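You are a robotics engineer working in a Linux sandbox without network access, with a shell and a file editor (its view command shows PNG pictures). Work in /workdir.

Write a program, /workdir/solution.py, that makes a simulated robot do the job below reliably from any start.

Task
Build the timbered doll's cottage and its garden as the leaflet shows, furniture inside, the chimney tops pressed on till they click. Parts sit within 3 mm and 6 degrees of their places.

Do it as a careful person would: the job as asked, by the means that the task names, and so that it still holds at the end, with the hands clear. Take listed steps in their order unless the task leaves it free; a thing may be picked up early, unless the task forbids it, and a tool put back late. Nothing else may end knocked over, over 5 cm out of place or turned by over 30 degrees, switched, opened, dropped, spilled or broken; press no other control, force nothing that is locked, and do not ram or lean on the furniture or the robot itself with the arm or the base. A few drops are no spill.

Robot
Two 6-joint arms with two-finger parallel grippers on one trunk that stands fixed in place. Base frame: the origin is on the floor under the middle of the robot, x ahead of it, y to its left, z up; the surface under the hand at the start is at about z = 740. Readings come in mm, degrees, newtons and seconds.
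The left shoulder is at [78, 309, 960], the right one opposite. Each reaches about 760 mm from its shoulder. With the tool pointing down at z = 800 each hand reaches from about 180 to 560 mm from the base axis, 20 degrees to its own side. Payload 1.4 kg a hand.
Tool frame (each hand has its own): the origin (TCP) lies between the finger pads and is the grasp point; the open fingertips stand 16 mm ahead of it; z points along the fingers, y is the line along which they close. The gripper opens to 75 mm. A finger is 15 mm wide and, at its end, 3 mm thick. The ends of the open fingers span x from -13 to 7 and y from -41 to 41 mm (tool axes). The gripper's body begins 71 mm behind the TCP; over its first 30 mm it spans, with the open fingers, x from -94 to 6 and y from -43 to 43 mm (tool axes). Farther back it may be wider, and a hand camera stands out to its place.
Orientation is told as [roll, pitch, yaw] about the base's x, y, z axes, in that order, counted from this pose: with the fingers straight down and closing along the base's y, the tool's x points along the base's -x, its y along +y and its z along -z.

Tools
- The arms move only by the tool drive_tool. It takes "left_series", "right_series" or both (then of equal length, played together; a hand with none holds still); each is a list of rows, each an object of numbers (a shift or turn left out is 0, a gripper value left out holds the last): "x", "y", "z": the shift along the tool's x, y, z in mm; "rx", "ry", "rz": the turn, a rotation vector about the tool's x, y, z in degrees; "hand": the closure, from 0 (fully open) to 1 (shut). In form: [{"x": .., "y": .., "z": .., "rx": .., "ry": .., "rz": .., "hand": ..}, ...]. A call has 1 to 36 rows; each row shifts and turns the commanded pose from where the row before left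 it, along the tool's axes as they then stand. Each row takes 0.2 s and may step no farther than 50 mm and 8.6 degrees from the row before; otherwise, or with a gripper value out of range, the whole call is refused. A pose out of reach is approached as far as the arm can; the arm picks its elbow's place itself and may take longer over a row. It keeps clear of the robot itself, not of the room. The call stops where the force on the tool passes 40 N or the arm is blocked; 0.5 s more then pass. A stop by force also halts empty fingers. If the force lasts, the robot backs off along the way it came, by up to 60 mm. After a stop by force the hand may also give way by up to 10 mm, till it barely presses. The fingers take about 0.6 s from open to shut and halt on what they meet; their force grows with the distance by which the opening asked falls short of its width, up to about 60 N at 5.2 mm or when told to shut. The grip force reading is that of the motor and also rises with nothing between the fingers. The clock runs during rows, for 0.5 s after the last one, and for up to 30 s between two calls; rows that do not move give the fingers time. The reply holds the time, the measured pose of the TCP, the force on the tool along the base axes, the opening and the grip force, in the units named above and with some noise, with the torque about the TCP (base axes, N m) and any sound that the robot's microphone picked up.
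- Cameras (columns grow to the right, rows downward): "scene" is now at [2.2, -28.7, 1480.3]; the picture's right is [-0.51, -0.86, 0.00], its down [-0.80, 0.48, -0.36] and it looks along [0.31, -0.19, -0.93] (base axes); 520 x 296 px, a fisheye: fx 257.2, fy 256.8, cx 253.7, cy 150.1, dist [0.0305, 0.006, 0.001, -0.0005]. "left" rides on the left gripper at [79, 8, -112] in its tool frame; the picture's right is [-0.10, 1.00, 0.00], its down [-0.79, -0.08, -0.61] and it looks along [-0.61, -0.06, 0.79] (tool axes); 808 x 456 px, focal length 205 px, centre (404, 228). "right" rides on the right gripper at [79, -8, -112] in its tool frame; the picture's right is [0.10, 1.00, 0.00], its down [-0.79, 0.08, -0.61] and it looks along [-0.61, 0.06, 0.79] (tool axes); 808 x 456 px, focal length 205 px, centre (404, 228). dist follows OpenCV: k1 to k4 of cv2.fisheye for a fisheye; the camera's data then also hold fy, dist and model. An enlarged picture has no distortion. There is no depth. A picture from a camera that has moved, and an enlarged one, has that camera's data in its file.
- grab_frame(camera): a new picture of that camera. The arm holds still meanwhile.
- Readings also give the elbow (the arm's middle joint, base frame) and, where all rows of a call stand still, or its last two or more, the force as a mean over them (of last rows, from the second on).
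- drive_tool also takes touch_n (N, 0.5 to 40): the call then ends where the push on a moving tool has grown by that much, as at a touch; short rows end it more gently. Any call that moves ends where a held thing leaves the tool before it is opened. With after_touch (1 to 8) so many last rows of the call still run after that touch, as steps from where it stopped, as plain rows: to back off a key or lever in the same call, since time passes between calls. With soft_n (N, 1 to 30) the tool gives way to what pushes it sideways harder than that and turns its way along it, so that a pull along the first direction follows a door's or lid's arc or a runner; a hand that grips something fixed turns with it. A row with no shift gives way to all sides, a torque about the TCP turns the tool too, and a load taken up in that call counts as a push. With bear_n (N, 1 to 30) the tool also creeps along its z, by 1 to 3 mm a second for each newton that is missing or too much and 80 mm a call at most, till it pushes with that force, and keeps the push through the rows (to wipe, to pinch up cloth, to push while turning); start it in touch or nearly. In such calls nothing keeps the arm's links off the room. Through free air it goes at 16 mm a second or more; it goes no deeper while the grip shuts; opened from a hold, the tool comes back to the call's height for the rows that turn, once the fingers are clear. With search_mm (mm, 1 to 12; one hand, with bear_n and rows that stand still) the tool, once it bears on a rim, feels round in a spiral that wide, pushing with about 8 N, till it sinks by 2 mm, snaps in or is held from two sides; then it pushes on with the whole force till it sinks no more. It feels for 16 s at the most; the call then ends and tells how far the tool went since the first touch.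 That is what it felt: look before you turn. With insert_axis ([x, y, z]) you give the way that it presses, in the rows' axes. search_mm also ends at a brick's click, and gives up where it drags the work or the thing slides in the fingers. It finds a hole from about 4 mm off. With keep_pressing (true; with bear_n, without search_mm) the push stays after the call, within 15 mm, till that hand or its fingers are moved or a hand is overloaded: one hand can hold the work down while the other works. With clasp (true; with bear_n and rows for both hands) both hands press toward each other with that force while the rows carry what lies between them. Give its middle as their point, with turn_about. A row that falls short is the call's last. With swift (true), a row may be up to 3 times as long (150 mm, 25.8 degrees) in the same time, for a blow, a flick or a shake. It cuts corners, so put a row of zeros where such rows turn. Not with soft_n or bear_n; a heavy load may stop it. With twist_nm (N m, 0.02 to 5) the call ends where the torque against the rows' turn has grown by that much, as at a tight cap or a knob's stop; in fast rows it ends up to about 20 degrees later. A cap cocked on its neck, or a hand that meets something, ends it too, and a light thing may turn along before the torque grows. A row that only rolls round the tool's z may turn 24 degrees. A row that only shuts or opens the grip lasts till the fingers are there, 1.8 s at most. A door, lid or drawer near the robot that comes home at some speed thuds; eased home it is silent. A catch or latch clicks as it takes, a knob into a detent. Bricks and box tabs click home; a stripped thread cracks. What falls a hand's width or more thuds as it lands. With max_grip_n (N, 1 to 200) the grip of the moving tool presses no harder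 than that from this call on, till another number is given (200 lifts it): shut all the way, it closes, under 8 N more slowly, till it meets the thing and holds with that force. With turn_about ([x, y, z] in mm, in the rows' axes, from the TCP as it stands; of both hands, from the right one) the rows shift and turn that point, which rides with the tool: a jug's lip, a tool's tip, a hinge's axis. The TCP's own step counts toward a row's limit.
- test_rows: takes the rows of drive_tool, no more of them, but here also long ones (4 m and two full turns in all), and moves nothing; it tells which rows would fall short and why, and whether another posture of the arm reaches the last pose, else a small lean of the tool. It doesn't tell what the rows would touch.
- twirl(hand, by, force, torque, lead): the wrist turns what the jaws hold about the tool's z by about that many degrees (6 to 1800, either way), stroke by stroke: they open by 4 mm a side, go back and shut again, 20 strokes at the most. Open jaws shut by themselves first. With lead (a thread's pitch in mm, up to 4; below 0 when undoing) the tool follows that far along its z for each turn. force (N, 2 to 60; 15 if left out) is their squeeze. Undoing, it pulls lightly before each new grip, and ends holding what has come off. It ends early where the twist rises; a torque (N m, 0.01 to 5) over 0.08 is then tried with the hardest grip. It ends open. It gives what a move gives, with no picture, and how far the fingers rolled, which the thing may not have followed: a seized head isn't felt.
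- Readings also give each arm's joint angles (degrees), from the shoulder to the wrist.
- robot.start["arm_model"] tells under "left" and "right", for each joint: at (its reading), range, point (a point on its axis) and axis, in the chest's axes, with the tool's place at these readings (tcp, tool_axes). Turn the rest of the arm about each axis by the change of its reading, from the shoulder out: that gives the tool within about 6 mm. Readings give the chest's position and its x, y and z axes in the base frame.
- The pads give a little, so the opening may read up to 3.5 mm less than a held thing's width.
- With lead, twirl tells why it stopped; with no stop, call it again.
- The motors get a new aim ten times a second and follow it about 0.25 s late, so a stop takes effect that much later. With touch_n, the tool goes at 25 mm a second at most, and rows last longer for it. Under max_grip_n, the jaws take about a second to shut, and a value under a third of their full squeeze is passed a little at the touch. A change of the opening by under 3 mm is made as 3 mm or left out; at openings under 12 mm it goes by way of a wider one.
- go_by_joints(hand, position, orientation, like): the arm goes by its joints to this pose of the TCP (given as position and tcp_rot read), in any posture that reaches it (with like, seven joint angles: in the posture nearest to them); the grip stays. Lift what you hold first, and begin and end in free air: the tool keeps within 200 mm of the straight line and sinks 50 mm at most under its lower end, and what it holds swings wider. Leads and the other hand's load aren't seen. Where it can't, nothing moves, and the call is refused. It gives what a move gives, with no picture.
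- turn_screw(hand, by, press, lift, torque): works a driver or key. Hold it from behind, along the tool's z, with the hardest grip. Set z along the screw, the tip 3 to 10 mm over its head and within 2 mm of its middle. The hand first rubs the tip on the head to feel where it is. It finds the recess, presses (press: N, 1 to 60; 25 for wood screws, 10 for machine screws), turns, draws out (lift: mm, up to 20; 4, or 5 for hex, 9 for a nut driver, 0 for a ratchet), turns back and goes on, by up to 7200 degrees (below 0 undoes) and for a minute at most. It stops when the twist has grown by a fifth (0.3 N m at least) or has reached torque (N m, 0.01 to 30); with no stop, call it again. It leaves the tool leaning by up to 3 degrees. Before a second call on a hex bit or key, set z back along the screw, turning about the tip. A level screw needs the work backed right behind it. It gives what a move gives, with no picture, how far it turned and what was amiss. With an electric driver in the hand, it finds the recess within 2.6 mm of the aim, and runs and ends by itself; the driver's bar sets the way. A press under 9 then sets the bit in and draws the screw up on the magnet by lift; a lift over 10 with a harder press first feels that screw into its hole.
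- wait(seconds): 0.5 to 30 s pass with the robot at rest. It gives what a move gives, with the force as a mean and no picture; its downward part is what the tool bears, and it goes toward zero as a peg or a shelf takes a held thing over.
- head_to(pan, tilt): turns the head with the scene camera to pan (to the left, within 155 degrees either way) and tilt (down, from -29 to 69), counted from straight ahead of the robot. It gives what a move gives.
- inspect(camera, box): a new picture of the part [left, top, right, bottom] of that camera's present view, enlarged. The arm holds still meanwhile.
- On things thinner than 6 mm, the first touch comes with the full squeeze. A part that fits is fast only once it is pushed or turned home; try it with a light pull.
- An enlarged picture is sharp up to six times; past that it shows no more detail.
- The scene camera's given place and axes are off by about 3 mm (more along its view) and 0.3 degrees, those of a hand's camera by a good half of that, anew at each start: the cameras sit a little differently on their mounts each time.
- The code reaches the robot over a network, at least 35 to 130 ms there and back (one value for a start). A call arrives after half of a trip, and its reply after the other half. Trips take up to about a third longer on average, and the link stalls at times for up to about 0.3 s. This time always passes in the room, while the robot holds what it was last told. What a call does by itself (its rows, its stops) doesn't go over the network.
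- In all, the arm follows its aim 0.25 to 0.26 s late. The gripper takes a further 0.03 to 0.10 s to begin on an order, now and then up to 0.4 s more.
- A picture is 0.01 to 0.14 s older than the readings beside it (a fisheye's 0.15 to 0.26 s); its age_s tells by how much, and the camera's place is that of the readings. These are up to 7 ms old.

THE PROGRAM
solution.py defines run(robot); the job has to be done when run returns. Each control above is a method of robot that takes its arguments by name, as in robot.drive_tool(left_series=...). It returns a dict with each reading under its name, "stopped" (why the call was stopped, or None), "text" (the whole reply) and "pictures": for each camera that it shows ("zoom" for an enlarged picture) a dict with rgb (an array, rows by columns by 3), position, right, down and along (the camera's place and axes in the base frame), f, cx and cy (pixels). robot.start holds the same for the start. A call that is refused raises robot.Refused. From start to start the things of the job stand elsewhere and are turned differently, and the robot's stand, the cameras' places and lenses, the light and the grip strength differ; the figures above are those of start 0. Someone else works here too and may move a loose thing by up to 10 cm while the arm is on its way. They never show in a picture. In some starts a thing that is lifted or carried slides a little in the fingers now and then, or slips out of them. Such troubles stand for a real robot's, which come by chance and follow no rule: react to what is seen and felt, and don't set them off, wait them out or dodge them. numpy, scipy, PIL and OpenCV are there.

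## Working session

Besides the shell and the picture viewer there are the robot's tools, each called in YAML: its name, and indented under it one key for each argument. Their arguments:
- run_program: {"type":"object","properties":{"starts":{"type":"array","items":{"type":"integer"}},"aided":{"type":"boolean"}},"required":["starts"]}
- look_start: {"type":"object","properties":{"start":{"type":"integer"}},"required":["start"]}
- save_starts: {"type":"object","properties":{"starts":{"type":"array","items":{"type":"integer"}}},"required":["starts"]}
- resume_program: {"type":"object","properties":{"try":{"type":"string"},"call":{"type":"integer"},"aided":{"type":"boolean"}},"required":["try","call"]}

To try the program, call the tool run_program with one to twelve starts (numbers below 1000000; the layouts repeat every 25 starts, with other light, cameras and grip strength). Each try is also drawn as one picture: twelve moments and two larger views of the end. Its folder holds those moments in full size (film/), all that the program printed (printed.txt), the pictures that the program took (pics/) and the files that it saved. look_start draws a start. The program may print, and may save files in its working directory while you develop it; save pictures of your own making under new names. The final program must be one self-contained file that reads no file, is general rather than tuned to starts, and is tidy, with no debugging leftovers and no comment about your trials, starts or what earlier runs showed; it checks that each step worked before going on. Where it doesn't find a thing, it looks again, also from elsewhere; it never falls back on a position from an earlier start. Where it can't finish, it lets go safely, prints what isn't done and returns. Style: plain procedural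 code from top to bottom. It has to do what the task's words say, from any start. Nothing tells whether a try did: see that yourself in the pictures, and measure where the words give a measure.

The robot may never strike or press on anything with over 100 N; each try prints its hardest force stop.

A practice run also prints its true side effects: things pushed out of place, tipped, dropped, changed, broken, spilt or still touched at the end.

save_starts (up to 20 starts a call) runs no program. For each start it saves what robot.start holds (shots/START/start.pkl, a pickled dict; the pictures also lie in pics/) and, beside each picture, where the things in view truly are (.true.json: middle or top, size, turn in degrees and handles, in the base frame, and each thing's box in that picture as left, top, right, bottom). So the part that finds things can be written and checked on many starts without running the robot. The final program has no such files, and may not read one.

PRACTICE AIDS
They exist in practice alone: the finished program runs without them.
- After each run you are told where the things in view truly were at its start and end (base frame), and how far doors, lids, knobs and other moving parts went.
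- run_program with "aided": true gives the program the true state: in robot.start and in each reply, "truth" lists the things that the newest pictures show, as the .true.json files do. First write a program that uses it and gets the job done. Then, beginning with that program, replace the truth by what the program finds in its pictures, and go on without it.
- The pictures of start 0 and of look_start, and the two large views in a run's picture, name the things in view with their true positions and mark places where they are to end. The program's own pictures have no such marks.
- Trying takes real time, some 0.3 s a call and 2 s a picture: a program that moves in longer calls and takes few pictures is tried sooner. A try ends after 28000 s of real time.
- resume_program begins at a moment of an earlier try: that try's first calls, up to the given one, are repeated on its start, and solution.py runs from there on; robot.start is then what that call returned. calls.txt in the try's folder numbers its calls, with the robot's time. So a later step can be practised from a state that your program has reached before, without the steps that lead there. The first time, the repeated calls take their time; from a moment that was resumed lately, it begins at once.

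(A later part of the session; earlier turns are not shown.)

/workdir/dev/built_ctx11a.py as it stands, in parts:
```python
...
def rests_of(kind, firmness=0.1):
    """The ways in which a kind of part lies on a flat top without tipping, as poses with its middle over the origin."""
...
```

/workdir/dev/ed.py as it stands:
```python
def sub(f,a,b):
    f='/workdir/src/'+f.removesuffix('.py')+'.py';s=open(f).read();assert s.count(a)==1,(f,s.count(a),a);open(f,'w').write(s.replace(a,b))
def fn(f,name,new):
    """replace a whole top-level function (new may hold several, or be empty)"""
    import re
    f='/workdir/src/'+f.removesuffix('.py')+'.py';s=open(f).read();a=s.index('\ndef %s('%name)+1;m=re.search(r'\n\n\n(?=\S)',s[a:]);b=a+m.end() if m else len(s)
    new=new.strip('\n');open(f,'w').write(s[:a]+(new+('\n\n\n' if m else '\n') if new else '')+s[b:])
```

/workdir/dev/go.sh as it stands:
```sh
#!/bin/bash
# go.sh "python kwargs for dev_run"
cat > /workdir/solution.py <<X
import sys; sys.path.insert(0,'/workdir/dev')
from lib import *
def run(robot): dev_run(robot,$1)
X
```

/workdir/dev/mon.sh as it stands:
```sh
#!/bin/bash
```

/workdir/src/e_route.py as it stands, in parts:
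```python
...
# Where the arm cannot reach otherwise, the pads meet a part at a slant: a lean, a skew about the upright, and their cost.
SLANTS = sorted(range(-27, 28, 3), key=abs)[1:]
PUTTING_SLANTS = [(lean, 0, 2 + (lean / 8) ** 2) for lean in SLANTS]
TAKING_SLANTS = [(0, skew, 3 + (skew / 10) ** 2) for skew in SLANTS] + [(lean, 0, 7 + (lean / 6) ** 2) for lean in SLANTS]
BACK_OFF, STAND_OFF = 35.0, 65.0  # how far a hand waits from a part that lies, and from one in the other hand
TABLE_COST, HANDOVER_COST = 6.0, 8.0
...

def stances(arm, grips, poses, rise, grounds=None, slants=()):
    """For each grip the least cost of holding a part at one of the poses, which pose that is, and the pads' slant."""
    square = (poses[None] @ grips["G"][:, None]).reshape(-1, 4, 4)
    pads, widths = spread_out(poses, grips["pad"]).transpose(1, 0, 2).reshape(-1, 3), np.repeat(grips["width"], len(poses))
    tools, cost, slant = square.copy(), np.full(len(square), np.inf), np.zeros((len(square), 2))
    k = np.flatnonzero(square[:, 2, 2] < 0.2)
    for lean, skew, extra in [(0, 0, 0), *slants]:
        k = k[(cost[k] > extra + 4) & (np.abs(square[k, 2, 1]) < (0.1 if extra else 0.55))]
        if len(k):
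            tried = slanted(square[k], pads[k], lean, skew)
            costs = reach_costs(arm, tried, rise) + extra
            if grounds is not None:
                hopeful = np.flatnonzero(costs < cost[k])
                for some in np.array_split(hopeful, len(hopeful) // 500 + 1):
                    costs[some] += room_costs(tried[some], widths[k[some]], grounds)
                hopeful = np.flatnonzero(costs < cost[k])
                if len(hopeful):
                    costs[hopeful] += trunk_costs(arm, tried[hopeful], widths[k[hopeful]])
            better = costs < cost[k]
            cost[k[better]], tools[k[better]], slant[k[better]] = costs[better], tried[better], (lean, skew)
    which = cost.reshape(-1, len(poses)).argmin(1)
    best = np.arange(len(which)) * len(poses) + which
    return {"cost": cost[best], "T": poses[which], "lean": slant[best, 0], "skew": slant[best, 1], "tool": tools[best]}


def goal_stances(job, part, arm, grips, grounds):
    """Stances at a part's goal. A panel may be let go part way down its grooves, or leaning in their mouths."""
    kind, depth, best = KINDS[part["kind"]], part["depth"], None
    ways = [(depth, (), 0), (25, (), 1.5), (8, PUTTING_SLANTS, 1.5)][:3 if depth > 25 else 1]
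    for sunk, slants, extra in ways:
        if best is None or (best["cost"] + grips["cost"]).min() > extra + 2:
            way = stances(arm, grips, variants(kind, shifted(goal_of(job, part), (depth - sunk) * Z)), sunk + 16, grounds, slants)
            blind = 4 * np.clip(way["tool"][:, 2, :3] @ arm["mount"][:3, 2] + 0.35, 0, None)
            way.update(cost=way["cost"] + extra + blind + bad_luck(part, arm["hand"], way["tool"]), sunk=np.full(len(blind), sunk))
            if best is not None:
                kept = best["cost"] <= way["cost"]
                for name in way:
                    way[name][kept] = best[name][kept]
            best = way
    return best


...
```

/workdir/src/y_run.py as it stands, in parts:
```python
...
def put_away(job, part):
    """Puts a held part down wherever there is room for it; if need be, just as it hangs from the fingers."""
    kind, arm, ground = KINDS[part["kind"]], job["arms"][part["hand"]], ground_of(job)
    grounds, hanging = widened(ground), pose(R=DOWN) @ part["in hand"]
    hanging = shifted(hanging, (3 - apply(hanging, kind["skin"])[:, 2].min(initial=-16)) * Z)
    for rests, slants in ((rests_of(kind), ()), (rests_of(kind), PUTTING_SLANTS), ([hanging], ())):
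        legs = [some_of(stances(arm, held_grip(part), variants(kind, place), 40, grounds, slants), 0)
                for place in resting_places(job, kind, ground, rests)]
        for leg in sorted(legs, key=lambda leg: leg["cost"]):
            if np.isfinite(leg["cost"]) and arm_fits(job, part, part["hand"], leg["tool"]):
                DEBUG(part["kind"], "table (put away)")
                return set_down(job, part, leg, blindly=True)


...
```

```bash
cd /workdir && cat > dev/t.py <<'E'
import sys;sys.path.insert(0,'/workdir/dev')
from ed import *
sub('e_route','grounds=None, slants=()):','grounds=None, slants=SQUARE):')
sub('e_route','in [(0, 0, 0), *slants]:','in slants:')
sub('e_route','''SLANTS = sorted(range(-27, 28, 3), key=abs)[1:]
PUTTING_SLANTS = [(lean, 0, 2 + (lean / 8) ** 2) for lean in SLANTS]
TAKING_SLANTS = [(0, skew, 3 + (skew / 10) ** 2) for skew in SLANTS] + [(lean, 0, 7 + (lean / 6) ** 2) for lean in SLANTS]
''','''SQUARE, SLANTS = [(0, 0, 0)], sorted(range(-27, 28, 3), key=abs)[1:]
PUTTING_SLANTS = [(lean, 0, 2 + (lean / 8) ** 2) for lean in SLANTS]
TAKING_SLANTS = SQUARE + [(0, skew, 3 + (skew / 10) ** 2) for skew in SLANTS] + [(lean, 0, 7 + (lean / 6) ** 2) for lean in SLANTS]
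''')
sub('e_route','[(depth, (), 0), (25, (), 1.5),','[(depth, SQUARE, 0), (25, SQUARE, 1.5),')
sub('y_run','((rests_of(kind), ()), (rests_of(kind), PUTTING_SLANTS), ([hanging], ()))','((rests_of(kind), SQUARE), (rests_of(kind), PUTTING_SLANTS), ([hanging], SQUARE))')
E
python3 dev/t.py; python3 dev/names.py; cat src/g_look.py
```

```text
unused set()


# ---------------------------------------------------------------------------
# Looking
# ---------------------------------------------------------------------------

UNSEEN = [(shape([block(TABLE_FRONT, 135, -500, 500, 0, 85, MASK)], 999), np.eye(4))]  # where parts not yet found may be


def scenery(job, without=()):
    """The kit as far as it is known; the fixed bodies come first."""
    return FIXED + part_bodies(job, without)


def robot_masks(job, hands=HANDS):
    return [body for hand in hands for body in arm_bodies(job["arms"][hand])] + [(TRUNK_MASK, inverse(job["kit"]))]


def set_gain(view, bodies):
    """Estimates the picture's brightness and colour cast from the known bodies in it."""
    pixels = np.mgrid[5:view["size"][0]:18, 5:view["size"][1]:18].reshape(2, -1).T.astype(float)
    depth, colour, normal = cast(bodies + view["masks"], view["T"][:3, 3], rays(view, pixels))
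    known = np.isfinite(depth) & (colour[:, 0] > 0)
    if known.sum() > 20:
        view["gain"] = np.median(sample(view, pixels[known]) / lit(colour, normal[:, 2:])[known], axis=0).clip(0.15, 4)


def zoom_box(pixels, size, least):
    """A box of the picture around pixels, shaped like least and no smaller."""
    pixels = np.clip(pixels, 0, size)
    half = np.minimum(np.array(least) / 2 * max(1.0, (np.ptp(pixels, axis=0) / least).max()), size / 2)
    middle = np.clip((pixels.min(0) + pixels.max(0)) / 2, half, size - half)
    return [int(v) for v in np.r_[middle - half, middle + half]]


def hand_picture(job, hand, points=None):
    """A view from a hand's camera, enlarged around points if there are any, as the arm's model places it."""
    arm = job["arms"][hand]
    T = camera_model(arm, arm["q"], arm["errors"])[0]
    if points is None:
        return make_view(job["robot"].grab_frame(camera=hand)["pictures"][hand], T, robot_masks(job))
    wide = dict(arm["lens"], T=T)
    box = zoom_box(project(wide, points)[0], wide["size"], wide["size"] / 6)
    return make_view(job["robot"].inspect(camera=hand, box=box)["pictures"]["zoom"], T, robot_masks(job))


def look(job, hand, points=None):
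    """Takes a view with a hand's camera and places it by the fixed or built-in things in it, which teaches the arm's model.

    From a new place, a whole view goes before an enlarged one.
    """
    arm, whole = job["arms"][hand], points is None
    if whole:
        arm["looked"] = arm["q"]
    elif np.linalg.norm((arm["q"] - arm["looked"]) * LEVERS) > 70:
        look(job, hand)
    view, bodies = hand_picture(job, hand, points), scenery(job)
    H = camera_model(arm, arm["q"], arm["errors"])[1]
    cov = H @ arm["doubt"] @ H.T + MODEL_NOISE
    set_gain(view, bodies)
    blur = view["f"] * (np.sqrt(np.trace(cov[:3, :3])) / 250 + np.sqrt(np.trace(cov[3:, 3:])))
    fits = []
    for search in (int(min(40, 2 * blur)) if blur > 5 else 0, 30)[:1 + whole]:
        if not fits or fits[0][2] < 0.7:
            fits.append(fit([view], bodies, range(len(FIXED)), view["T"], cov + spread(3, 1), True, (8, 5, 3, 2)[not search:], search))
    T, sure, view["found"] = max(fits, key=lambda result: result[2])
    trusted, built = whole, sum(part["done"] for part in job["parts"])
    if view["found"] <= 0.6 and built:
        fits += [fit([view], bodies, range(len(FIXED) + built), view["T"], cov + spread(2, 0.2), True, (8, 5, 3, 2), search)
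                 for search in (0, 30)]
        trusted, (T, sure, view["found"]) = True, max(fits, key=lambda result: result[2])
    DEBUG_look(hand, view, T, sure)
    if view["found"] > 0.55:
        learn_arm(arm, T, sure + MODEL_NOISE, trusted and view["found"] > 0.7)
        expected = camera_model(arm, arm["q"], arm["errors"])[0]
        view["T"] = nudged(T, sure @ np.linalg.solve(sure + H @ arm["doubt"] @ H.T + MODEL_NOISE, twist_between(T, expected)))
        set_gain(view, bodies)
    return view


def fisheye_pixels(picture, points):
    local = apply(inverse(camera_pose(picture)), points)
    radius = np.hypot(local[..., 0], local[..., 1]) + 1e-9
    angle = np.arctan2(radius, local[..., 2])
    bent = angle * (1 + sum(k * angle ** (2 * n + 2) for n, k in enumerate(picture["dist"])))
    return [picture["cx"], picture["cy"]] + local[..., :2] * (bent / radius)[..., None] * [picture["f"], picture["fy"]]


def scene_picture(job, points):
    """An enlarged view of points from the head's camera."""
    wide = job["overview"]
    pixels = fisheye_pixels(wide, apply(job["kit"] @ inverse(job["eye"]), points))
    box = zoom_box(pixels, np.array(np.shape(wide["rgb"])[1::-1]), (86, 86))
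    picture = job["robot"].inspect(camera="scene", box=box)["pictures"]["zoom"]
    view = make_view(picture, job["eye"] @ inverse(job["kit"]) @ camera_pose(picture), [])
    set_gain(view, scenery(job))
    return view


def box_corners(low, high):
    return np.array([(x, y, z) for x in (low[0], high[0]) for y in (low[1], high[1]) for z in (low[2], high[2])], float)


def find_kit(job, pan):
    """Finds the lawn, and by it the kit's frame; tells whether that is sure."""
    robot = job["robot"]
    note_reply(job, robot.head_to(pan=pan, tilt=60))
    job["overview"] = wide = robot.grab_frame(camera="scene")["pictures"]["scene"]
    grid = np.stack(np.meshgrid(np.arange(150, 900, 3.0), np.arange(-500, 500, 3.0), [762.0], indexing="ij"), -1)[:, :, 0]
    plan = cv2.remap(np.asarray(wide["rgb"], np.float32), fisheye_pixels(wide, grid).astype(np.float32), None, cv2.INTER_LINEAR)
    green = np.log(plan[..., 1] + 10) - np.log(plan[..., [0, 2]] + 10).mean(-1)
    lawn = (green > np.median(green) + 0.2).astype(np.float32)
    score = 2 * cv2.boxFilter(lawn, -1, (83, 57), normalize=False) - cv2.boxFilter(lawn, -1, (95, 69), normalize=False)
    job["kit"] = pose(grid[np.unravel_index(score.argmax(), score.shape)] + [28, 0, -LAWN_Z])
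    view = scene_picture(job, box_corners((-200, -180, 0), (70, 180, 70)))
    T, _, found = fit([view], FIXED, range(len(FIXED)), view["T"], spread(15, 1.5), True, (8, 5, 3, 2), 20)
    job["kit"] = job["kit"] @ view["T"] @ inverse(T)
    for arm in job["arms"].values():
        arm["kit"] = inverse(job["kit"])
    DEBUG("kit %.2f" % found, job["kit"][:3, 3])
    return found > 0.4


def view_candidates(arm, target):
    """Tool poses from which the hand's camera sees target above its fingers, and the camera's places."""
    azimuth, elevation, distance, roll = (a.ravel() for a in np.meshgrid(
        np.arange(0, 360, 15), (25, 40, 55, 70, 85), (170, 230, 300, 380), np.arange(0, 360, 30)))
    frames = Rotation.from_euler("ZYZ", np.c_[azimuth, 90 + elevation, roll], degrees=True).as_matrix()
    places = target - frames[:, :, 2] * distance[:, None]
    tools = []
    for raised in (-14, -30):
        cameras = np.tile(np.eye(4), (len(frames), 1, 1))
        cameras[:, :3, :3], cameras[:, :3, 3] = frames @ turn(X, raised), places
        tools.append(cameras @ inverse(mount_of(arm)))
    return np.concatenate(tools), np.tile(places, (2, 1))


def go_to_view(job, hand, points, dislike, keep_off=(), subject=None):
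    """Takes a hand to where its camera sees points; dislike rates directions from them. Tells whether it could."""
    arm, target = job["arms"][hand], points.mean(0)
    tools, places = view_candidates(arm, target)
    q, cost = rough_joints(arm, tools)
    away = np.linalg.norm(places - target, axis=1)
    cost = cost + dislike(unit(places - target)) + (away / 300) ** 2 + np.linalg.norm((q - arm["q"]) * LEVERS, axis=1) / 900
    cost[(tools[:, 2, 3] < 40) | (away < 1.3 * np.ptp(points, axis=0).max())] = np.inf
    around = tuple(np.concatenate(pair) for pair in zip(surroundings(job, hand), obstacles([(AROUND_LEAFLET, np.eye(4)), *keep_off])))
    others = scenery(job, [subject]) + robot_masks(job, [other_hand(hand)])
    options = []
    for k in np.argsort(cost)[:400]:
        if cost[k] == np.inf or options and cost[k] > min(options)[0] or len(options) > 40:
            break
        if arm_clearance(arm, around, q[k], arm["width"], 30, load_of(arm)) >= 25:
            hidden = (1 - cast(others, places[k], points - places[k])[0]) * away[k] > 3
            options.append((cost[k] + 5 * hidden.mean(), k))
    for _, k in sorted(options)[:3]:
        if plan_path(job, hand, q[k]) is not None:
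            travel(job, hand, q[k])
            return True
    return False


def from_direction(direction):
    return lambda directions: 8 * (1 - directions @ unit(direction))


def calibrate_mount(job, hand):
    """Finds how the camera sits on the hand, from the open fingers in its picture."""
    arm = job["arms"][hand]
    fingers = list(zip(FINGER_SHAPES, finger_poses(np.eye(4), arm["width"])))
    view = hand_picture(job, hand, apply(tool_of(arm), box_corners((-10, -50, -25), (10, 50, 22))))
    view.update({"T": arm["mount"], "masks": [(PALM_MASK, np.eye(4))]})
    T, _, found = fit([view], fingers, (0, 1), arm["mount"], spread(2, 0.02), True, (12, 8, 5, 3), 20)
    if found > 0.4:
        arm["mount"] = T
        arm["doubt"][MOUNT, MOUNT] = spread(0.3, 0.17)


def calibrate_arm(job, hand):
    """Looks at the cottage's base from several sides, till the arm's model foretells what is seen."""
    side = 1 if hand == "left" else -1
    base = box_corners((-110, -125, LAWN_Z), (55, 125, LAWN_Z + 5))
    for direction in ((-0.5, 0.3, 1), (-1, 0.2, 0.8), (-0.3, 1, 0.8), (-0.7, -0.3, 1), (-0.7, 0.7, 0.6), (0, 0.3, 1)):
        if go_to_view(job, hand, base, from_direction(np.multiply(direction, (1, side, 1))), UNSEEN):
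            look(job, hand, base)
```

```bash
cd /workdir && python3 dev/sum.py 050 | cut -c1-420; sed -n 1,49p dev/debug.py
```

```text
S0 cali:46 surv:95 stair:200[tTtG 105 p0.57] firep:289[tTtG 89 p0.54] long :556[tttttttttttttt 267 !left arm was stopped: stopped in r] long :631[tttNNN 75] long :643[NNN 12]  clock 1345 real 1164 cpu 266
S3 cali:46 surv:105 stair firep long  side  side  door windo windo loft cot gable gable roof:661[tTtG 77 p1.15] chimn pot pot:938[tTtGPP 155 p2.63] barre tree:1081[tTtG 69 p0.44] fence fence:1202[tGtG 70 p1.01]  clock 2182 real 1942 cpu 402
S5 cali:46 surv:89 stair firep long  side  side  door windo windo loft cot:548[tG 91 p1.43] gable gable roof chimn pot pot:897[ttTtGP 118 p1.68 !left arm fell short of its aim] barre tree fence fence  clock 2049 real 1829 cpu 384
S7 cali:46 surv:98 stair:205[tTttG 107 p0.88] firep long :346[ttHG 79 p0.34 !left arm was stopped: stopped in r] side :426[tGNTtG 80 p0.28] side  door windo windo loft cot:704[tG 84 p1.18] gable gable roof chimn pot:1094[tTtTtGPP 205 p1.49 !pot: the right arm was stopped: st] pot barre:1272[tG 95 p0.74] tree fence fence  clock 2596 real 2289 cpu 484
S8 cali:46 surv:115 stair firep long  side  side  door:413[tGtG 71 p0.53] windo windo loft cot:672[tTtG 124 p1.42] gable gable roof:827[tGtG 77 p0.87] chimn pot:991[tTtGP 127 p2.11] pot:1130[tTtTtGP 139 p1.66] barre tree:1257[tHG 71 p0.34] fence fence  clock 2553 real 2128 cpu 448
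S9 cali:46 surv:133 stair firep:264[ttHG 80 p1.19] long  side  side  door windo windo loft cot:655[tG 85 p1.17] gable:737[tG 82 p0.29] gable roof chimn pot:1135[tTtGPPP 249 p1.65 !pot: the right arm was stopped: st] pot:1177[tGT 42 !chimney is not in its place] chimn:1271[tGtG 94 p1.03] pot:1394[tTtGP 123 p2.28] barre tree END:1501[t 10]  clock 2693 real 2270 cpu 478
S10 cali:46 surv:92 stair firep:214[tTtG 72 p1.09] long  side  side  door windo windo loft:486[tGG 51 p1.07] cot gable gable roof chimn pot:912[tTtGPPP 172 p1.72 !right arm was stopped: stopped in ,pot: the right arm was stopped: st] pot:1009[tGGP 97 p1.86 !pot cannot be made out in the hand] barre tree fence fence  clock 2063 real 1873 cpu 397
S17 cali:45 surv:107 stair firep:250[tTtG 81 p0.20] long  side  side  door windo windo loft cot:642[tHGG 99 p1.44 !cot cannot be made out in the hand] gable gable roof chimn pot pot:984[tTtGP 121 p1.50] barre tree:1111[tGtG 86 p0.18] fence fence  clock 2173 real 1924 cpu 416
# executed inside lib's namespace
STATE={'calls':0,'job':None,'log':None,'t0':time.time(),'pics':True}
class Counting:
    def __init__(s,r): s.r=r;s.start=r.start;s.Refused=r.Refused
    def __getattr__(s,n):
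        f=getattr(s.r,n)
        def g(*a,**k):
            STATE['calls']+=1
            if STATE['calls']>STATE.get('limit',1600): DEBUG('LIMIT');raise SystemExit
            return f(*a,**k)
        return g
def DEBUG(*a):
    if STATE['log'] is None: print(*a);return
    print('%4d'%STATE['calls'],*a,file=STATE['log'],flush=True)
def DEBUG_call(job,hand,n):
    r=job['reply'];a=job['arms'][hand]
    extra=[l for l in r['text'].split('\n') if not l.startswith(('stops so far','clock','left_','right_','chest','head','left joints','right joints'))]
    if extra or r['stopped']: DEBUG('   REPLY',hand,r['stopped'],extra)
    if STATE['log']: print(STATE['calls'],r['clock'],hand,n,tool_of(a)[:3,3],'q',a['q'],'dq',solve_joints(a,a['aim'])[0]-a['q'],'lag',twist_between(chain(a,a['q'])[0],a['aim'])[:3],'F',a['force'],'w',a['width'],file=STATE['moves'],flush=True)
def _shapes():
    d={'K'+k:v['shape'] for k,v in KINDS.items()}
    for nm,L in (('F',[f for f,_ in FIXED]),('FM',FINGER_MASKS),('FS',FINGER_SHAPES),('L',LINK_MASKS),('P',[PALM_MASK,TRUNK,TRUNK_MASK])):
        d.update({nm+str(i):f for i,f in enumerate(L)})
    return d
_make_view=make_view
def make_view(picture,T,masks): return dict(_make_view(picture,T,masks),call=STATE['calls'])
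def DEBUG_view(views,bodies,part,tag):
    if not STATE['pics'] or STATE['log'] is None: return
    views=views if isinstance(views,list) else [views];names={id(f):n for n,f in _shapes().items()}
    os.makedirs('dbg',exist_ok=True)
    pickle.dump({'views':[{k:([(names[id(f)],T) for f,T in v] if k=='masks' else v) for k,v in w.items() if k not in('image','evidence','level')} for w in views],'bodies':[(names[id(f)],T) for f,T in bodies],'kind':part['kind'],'T':part['T'],'tag':tag,'first':STATE.get('first',0)},
       open('dbg/%04d_%s_%s.pkl'%(STATE['calls'],part['kind'].replace(' ',''),tag),'wb'))
def picture_files(run):
    calls=[int(l.split()[0]) for l in open(run+'/calls.txt') if 'inspect' in l or 'grab_frame' in l]
    fs=sorted((f for f in glob.glob(run+'/pics/*.png') if not os.path.basename(f).startswith('000')),key=lambda f:int(os.path.basename(f).split('_')[0]))
    return dict(zip(calls[::-1],fs[::-1]))
def load_case(path):
    c=pickle.load(open(path,'rb'));S=_shapes();run=os.path.dirname(os.path.dirname(os.path.abspath(path)))
    c['bodies']=[(S[n],T) for n,T in c['bodies']]
    for v in c['views']:
        v['masks']=[(S[n],T) for n,T in v.get('masks',[])]
        v['image']=cv2.GaussianBlur(cv2.imread(picture_files(run)[v['call']])[...,::-1].astype(np.float32),(0,0),.7)
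    return c
def case_picture(c,T=None,scale=1,full=False):
    B=c['bodies']+[(KINDS[c['kind']]['shape'],c['T'] if T is None else T)]
    return [overlay(v,B,None if full else [len(B)-1],scale=scale) for v in c['views']]
def DEBUG_save(job,tag):
    if STATE['log'] is None or (tag!='held' and STATE['calls']==STATE.get('first')): return
    DEBUG('SAVED',tag,'clock %.0f real %.0f cpu %.0f'%(job['reply']['clock'],time.time()-STATE['t0'],time.process_time()))
```

```bash
cd /workdir && for s in 0 7 5 10 17; do echo "== S$s"; grep -n -B4 -A2 "MISHAP\|Mishap" runs/050_start$s/log.txt | grep -v "pressed" | cut -c1-230 | head -24; done
```

```text
== S0
== S7
== S5
== S10
== S17
```

```bash
cd /workdir && for s in 0 7 5 10 17; do echo "== S$s"; grep -B5 -A1 "arm was stopped\|fell short\|cannot be made" runs/050_start$s/log.txt | grep -v "pressed\|look " | cut -c1-260 | head -16; done; sed -n 60,90p dev/debug.py
```

```text
== S0
 296    close_on [ 1.18 -2.64  1.85] [ 0.53 -0.33 -0.04]
 297    close_on [-0.71 -0.12 -0.52] [ 0.26 -0.04  0.14]
 298    grip 6.2 4.0 10.7
 299    REPLY left stopped in row 7 (left hand): the held thing left the tool; the commanded pose is now the measured one ['stopped in row 7 (left hand): the held thing left the tool; the commanded pose is now the measured one']
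 299 PRINT advance: the left arm was stopped: stopped in row 7 (left hand): the held thing left the tool; the commanded pose is now the measured one
 303    patch 3365 [ 42.58 240.63   7.19]
== S7
 275    close_on [-0.3  -3.53  0.46] [-0.01 -0.31 -0.23]
 276    close_on [ 0.9  -3.82  4.06] [-0.12 -0.39 -0.27]
 277    close_on [-0.05 -0.18  0.89] [-0.01 -0.07 -0.24]
 278    grip 4.3 4.0 9.8
 279    REPLY left stopped in row 7 (left hand): the held thing left the tool; the commanded pose is now the measured one ['stopped in row 7 (left hand): the held thing left the tool; the commanded pose is now the measured one']
 279 PRINT advance: the left arm was stopped: stopped in row 7 (left hand): the held thing left the tool; the commanded pose is now the measured one
 290        4482 q 0.69 shown 1.63 found 0.96 [ 33.93 231.34  -0.06] [0. 0. 1.] 0
--
1037    REPLY right stopped in row 1 (right hand): the arm was blocked (hand on something outside); the commanded pose is now the measured one ['stopped in row 1 (right hand): the arm was blocked (hand on something outside); the commanded pose is now the measu
1037 PRINT pressing the pot: the right arm was stopped: stopped in row 1 (right hand): the arm was blocked (hand on something outside); the commanded pose is now the measured one
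1041    stack roof 0.71 ['0.84'] [ 0.02 -2.1   1.49] [-0.05  0.19 -0.32]
== S5
 807    close_on [-1.65  1.17 -2.79] [-0.13 -0.05 -0.03]
 808    close_on [-0.59 -0.29 -1.34] [ 0.05 -0.03 -0.1 ]
 809    grip 14.1 15 52.2
 810    REPLY left None ["left hand out of reach, approached as far as the arm can: row 4 (row 4: the arm would meet the robot's body; short by 4.0 mm and 0.0 degrees)"]
 810 PRINT advance: the left arm fell short of its aim
 810 pot table  tilt 6 lean 0 cost 0.0 sunk None
== S10
 756    close_on [ 0.32  1.09 -0.24] [0.   0.31 0.44]
 757    grip 10.6 12 52.2
 758 pot table  tilt 12 lean 0 cost 1.3 sunk None
 758 SAVED held clock 1405 real 1288 cpu 273
 759    REPLY right stopped in row 24 (right hand): the held thing left the tool; the commanded pose is now the measured one ['stopped in row 24 (right hand): the held thing left the tool; the commanded pose is now the measured one']
 759 PRINT advance: the right arm was stopped: stopped in row 24 (right hand): the held thing left the tool; the commanded pose is now the measured one
 762    patch 1864 [ -7.63 -76.43  13.5 ]
--
 825    REPLY right stopped in row 1 (right hand): the arm was blocked (hand on something outside); the commanded pose is now the measured one ['stopped in row 1 (right hand): the arm was blocked (hand on something outside); the commanded pose is now the measu
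 825 PRINT pressing the pot: the right arm was stopped: stopped in row 1 (right hand): the arm was blocked (hand on something outside); the commanded pose is now the measured one
 829    stack roof 0.75 ['0.83'] [ 1.03  1.82 -0.08] [ 0.3  -0.01  0.07]
--
 940    bearer 0.41 [ 0.68 -0.39 -0.24] [  1.48  -0.02 179.95]
 941    hover 0.92 1.46
 942    hover 0.50 -0.08
 946    searched in hand 0.26 -> 0.03 (np.float64(10.692207199376103), np.float64(20.625446057290127))
== S17
 591    hover 1.54 -4.22
 592    hover 2.32 3.89
 593    hover 0.47 2.58
 597    searched in hand 0.27 -> 0.26 (np.float64(0.035636239029580796), np.float64(0.30561688066529724))
 597    held 0.27 ['0.66', '0.65'] [-0.67 -0.36  0.8 ] [ 0.02  0.73 -0.43] sd [0.29 0.15 0.18]
 597 PRINT advance: the cot cannot be made out in the hand
 598 cot goal  tilt 31 lean 0 cost 2.1 sunk 3
    STATE.update(limit=limit,log=open('log.txt','w'),moves=open('moves.txt','w'),stop=stop,t0=time.time());robot=Counting(robot)
    try:
        if resume and robot.start['clock']>1:
            cands=[]
            for run,call in resume:
                f=glob.glob('/workdir/runs/%s/job%d.pkl'%(run if '_' in run else run+'*',call))[0];job=pickle.load(open(f,'rb'));cands.append((abs(job['reply']['clock']-robot.start['clock']),f,call,job))
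            _,f,call,job=min(cands,key=lambda c:c[0])
            for part in job['parts']: part.setdefault('tried',[]);part.setdefault('examined',False);part.setdefault('doubted',False);part.setdefault('clicked',False);part.setdefault('rounds',0)
            STATE['calls']=STATE['first']=call;job['robot']=robot;DEBUG('resumed',f)
        else:
            job=new_job(robot);get_bearings(job)
        (body or build)(job)
        builtins.print('left:',[p['kind'] for p in job['parts'] if not p['done']])
    except SystemExit: pass
    DEBUG('END cpu %.0f real %.0f'%(time.process_time(),time.time()-STATE['t0']))

def DEBUG_trace(e):
    import traceback
    if not isinstance(e,Mishap): DEBUG('TRACE',traceback.format_exc())
def DEBUG_look(hand,view,T,sure):
    d=twist_between(view['T'],T)
    if STATE['log']: print(STATE['calls'],'LOOK',hand,'f %.0f found %.2f'%(view['f'],view['found']),d[:3],np.degrees(d[3:]),'sd',np.sqrt(np.diag(sure))[:3],file=STATE['moves'],flush=True)
import builtins
def print(*a,**k):
    if STATE['log'] is not None and 'file' not in k: return builtins.print('%4d'%STATE['calls'],'PRINT',*a,file=STATE['log'],flush=True)
    builtins.print(*a,**k)
```

```bash
cd /workdir && cp -r src dev/src_ctx12a && dev/go.sh "limit=2200"
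```

```text
(no output)
```

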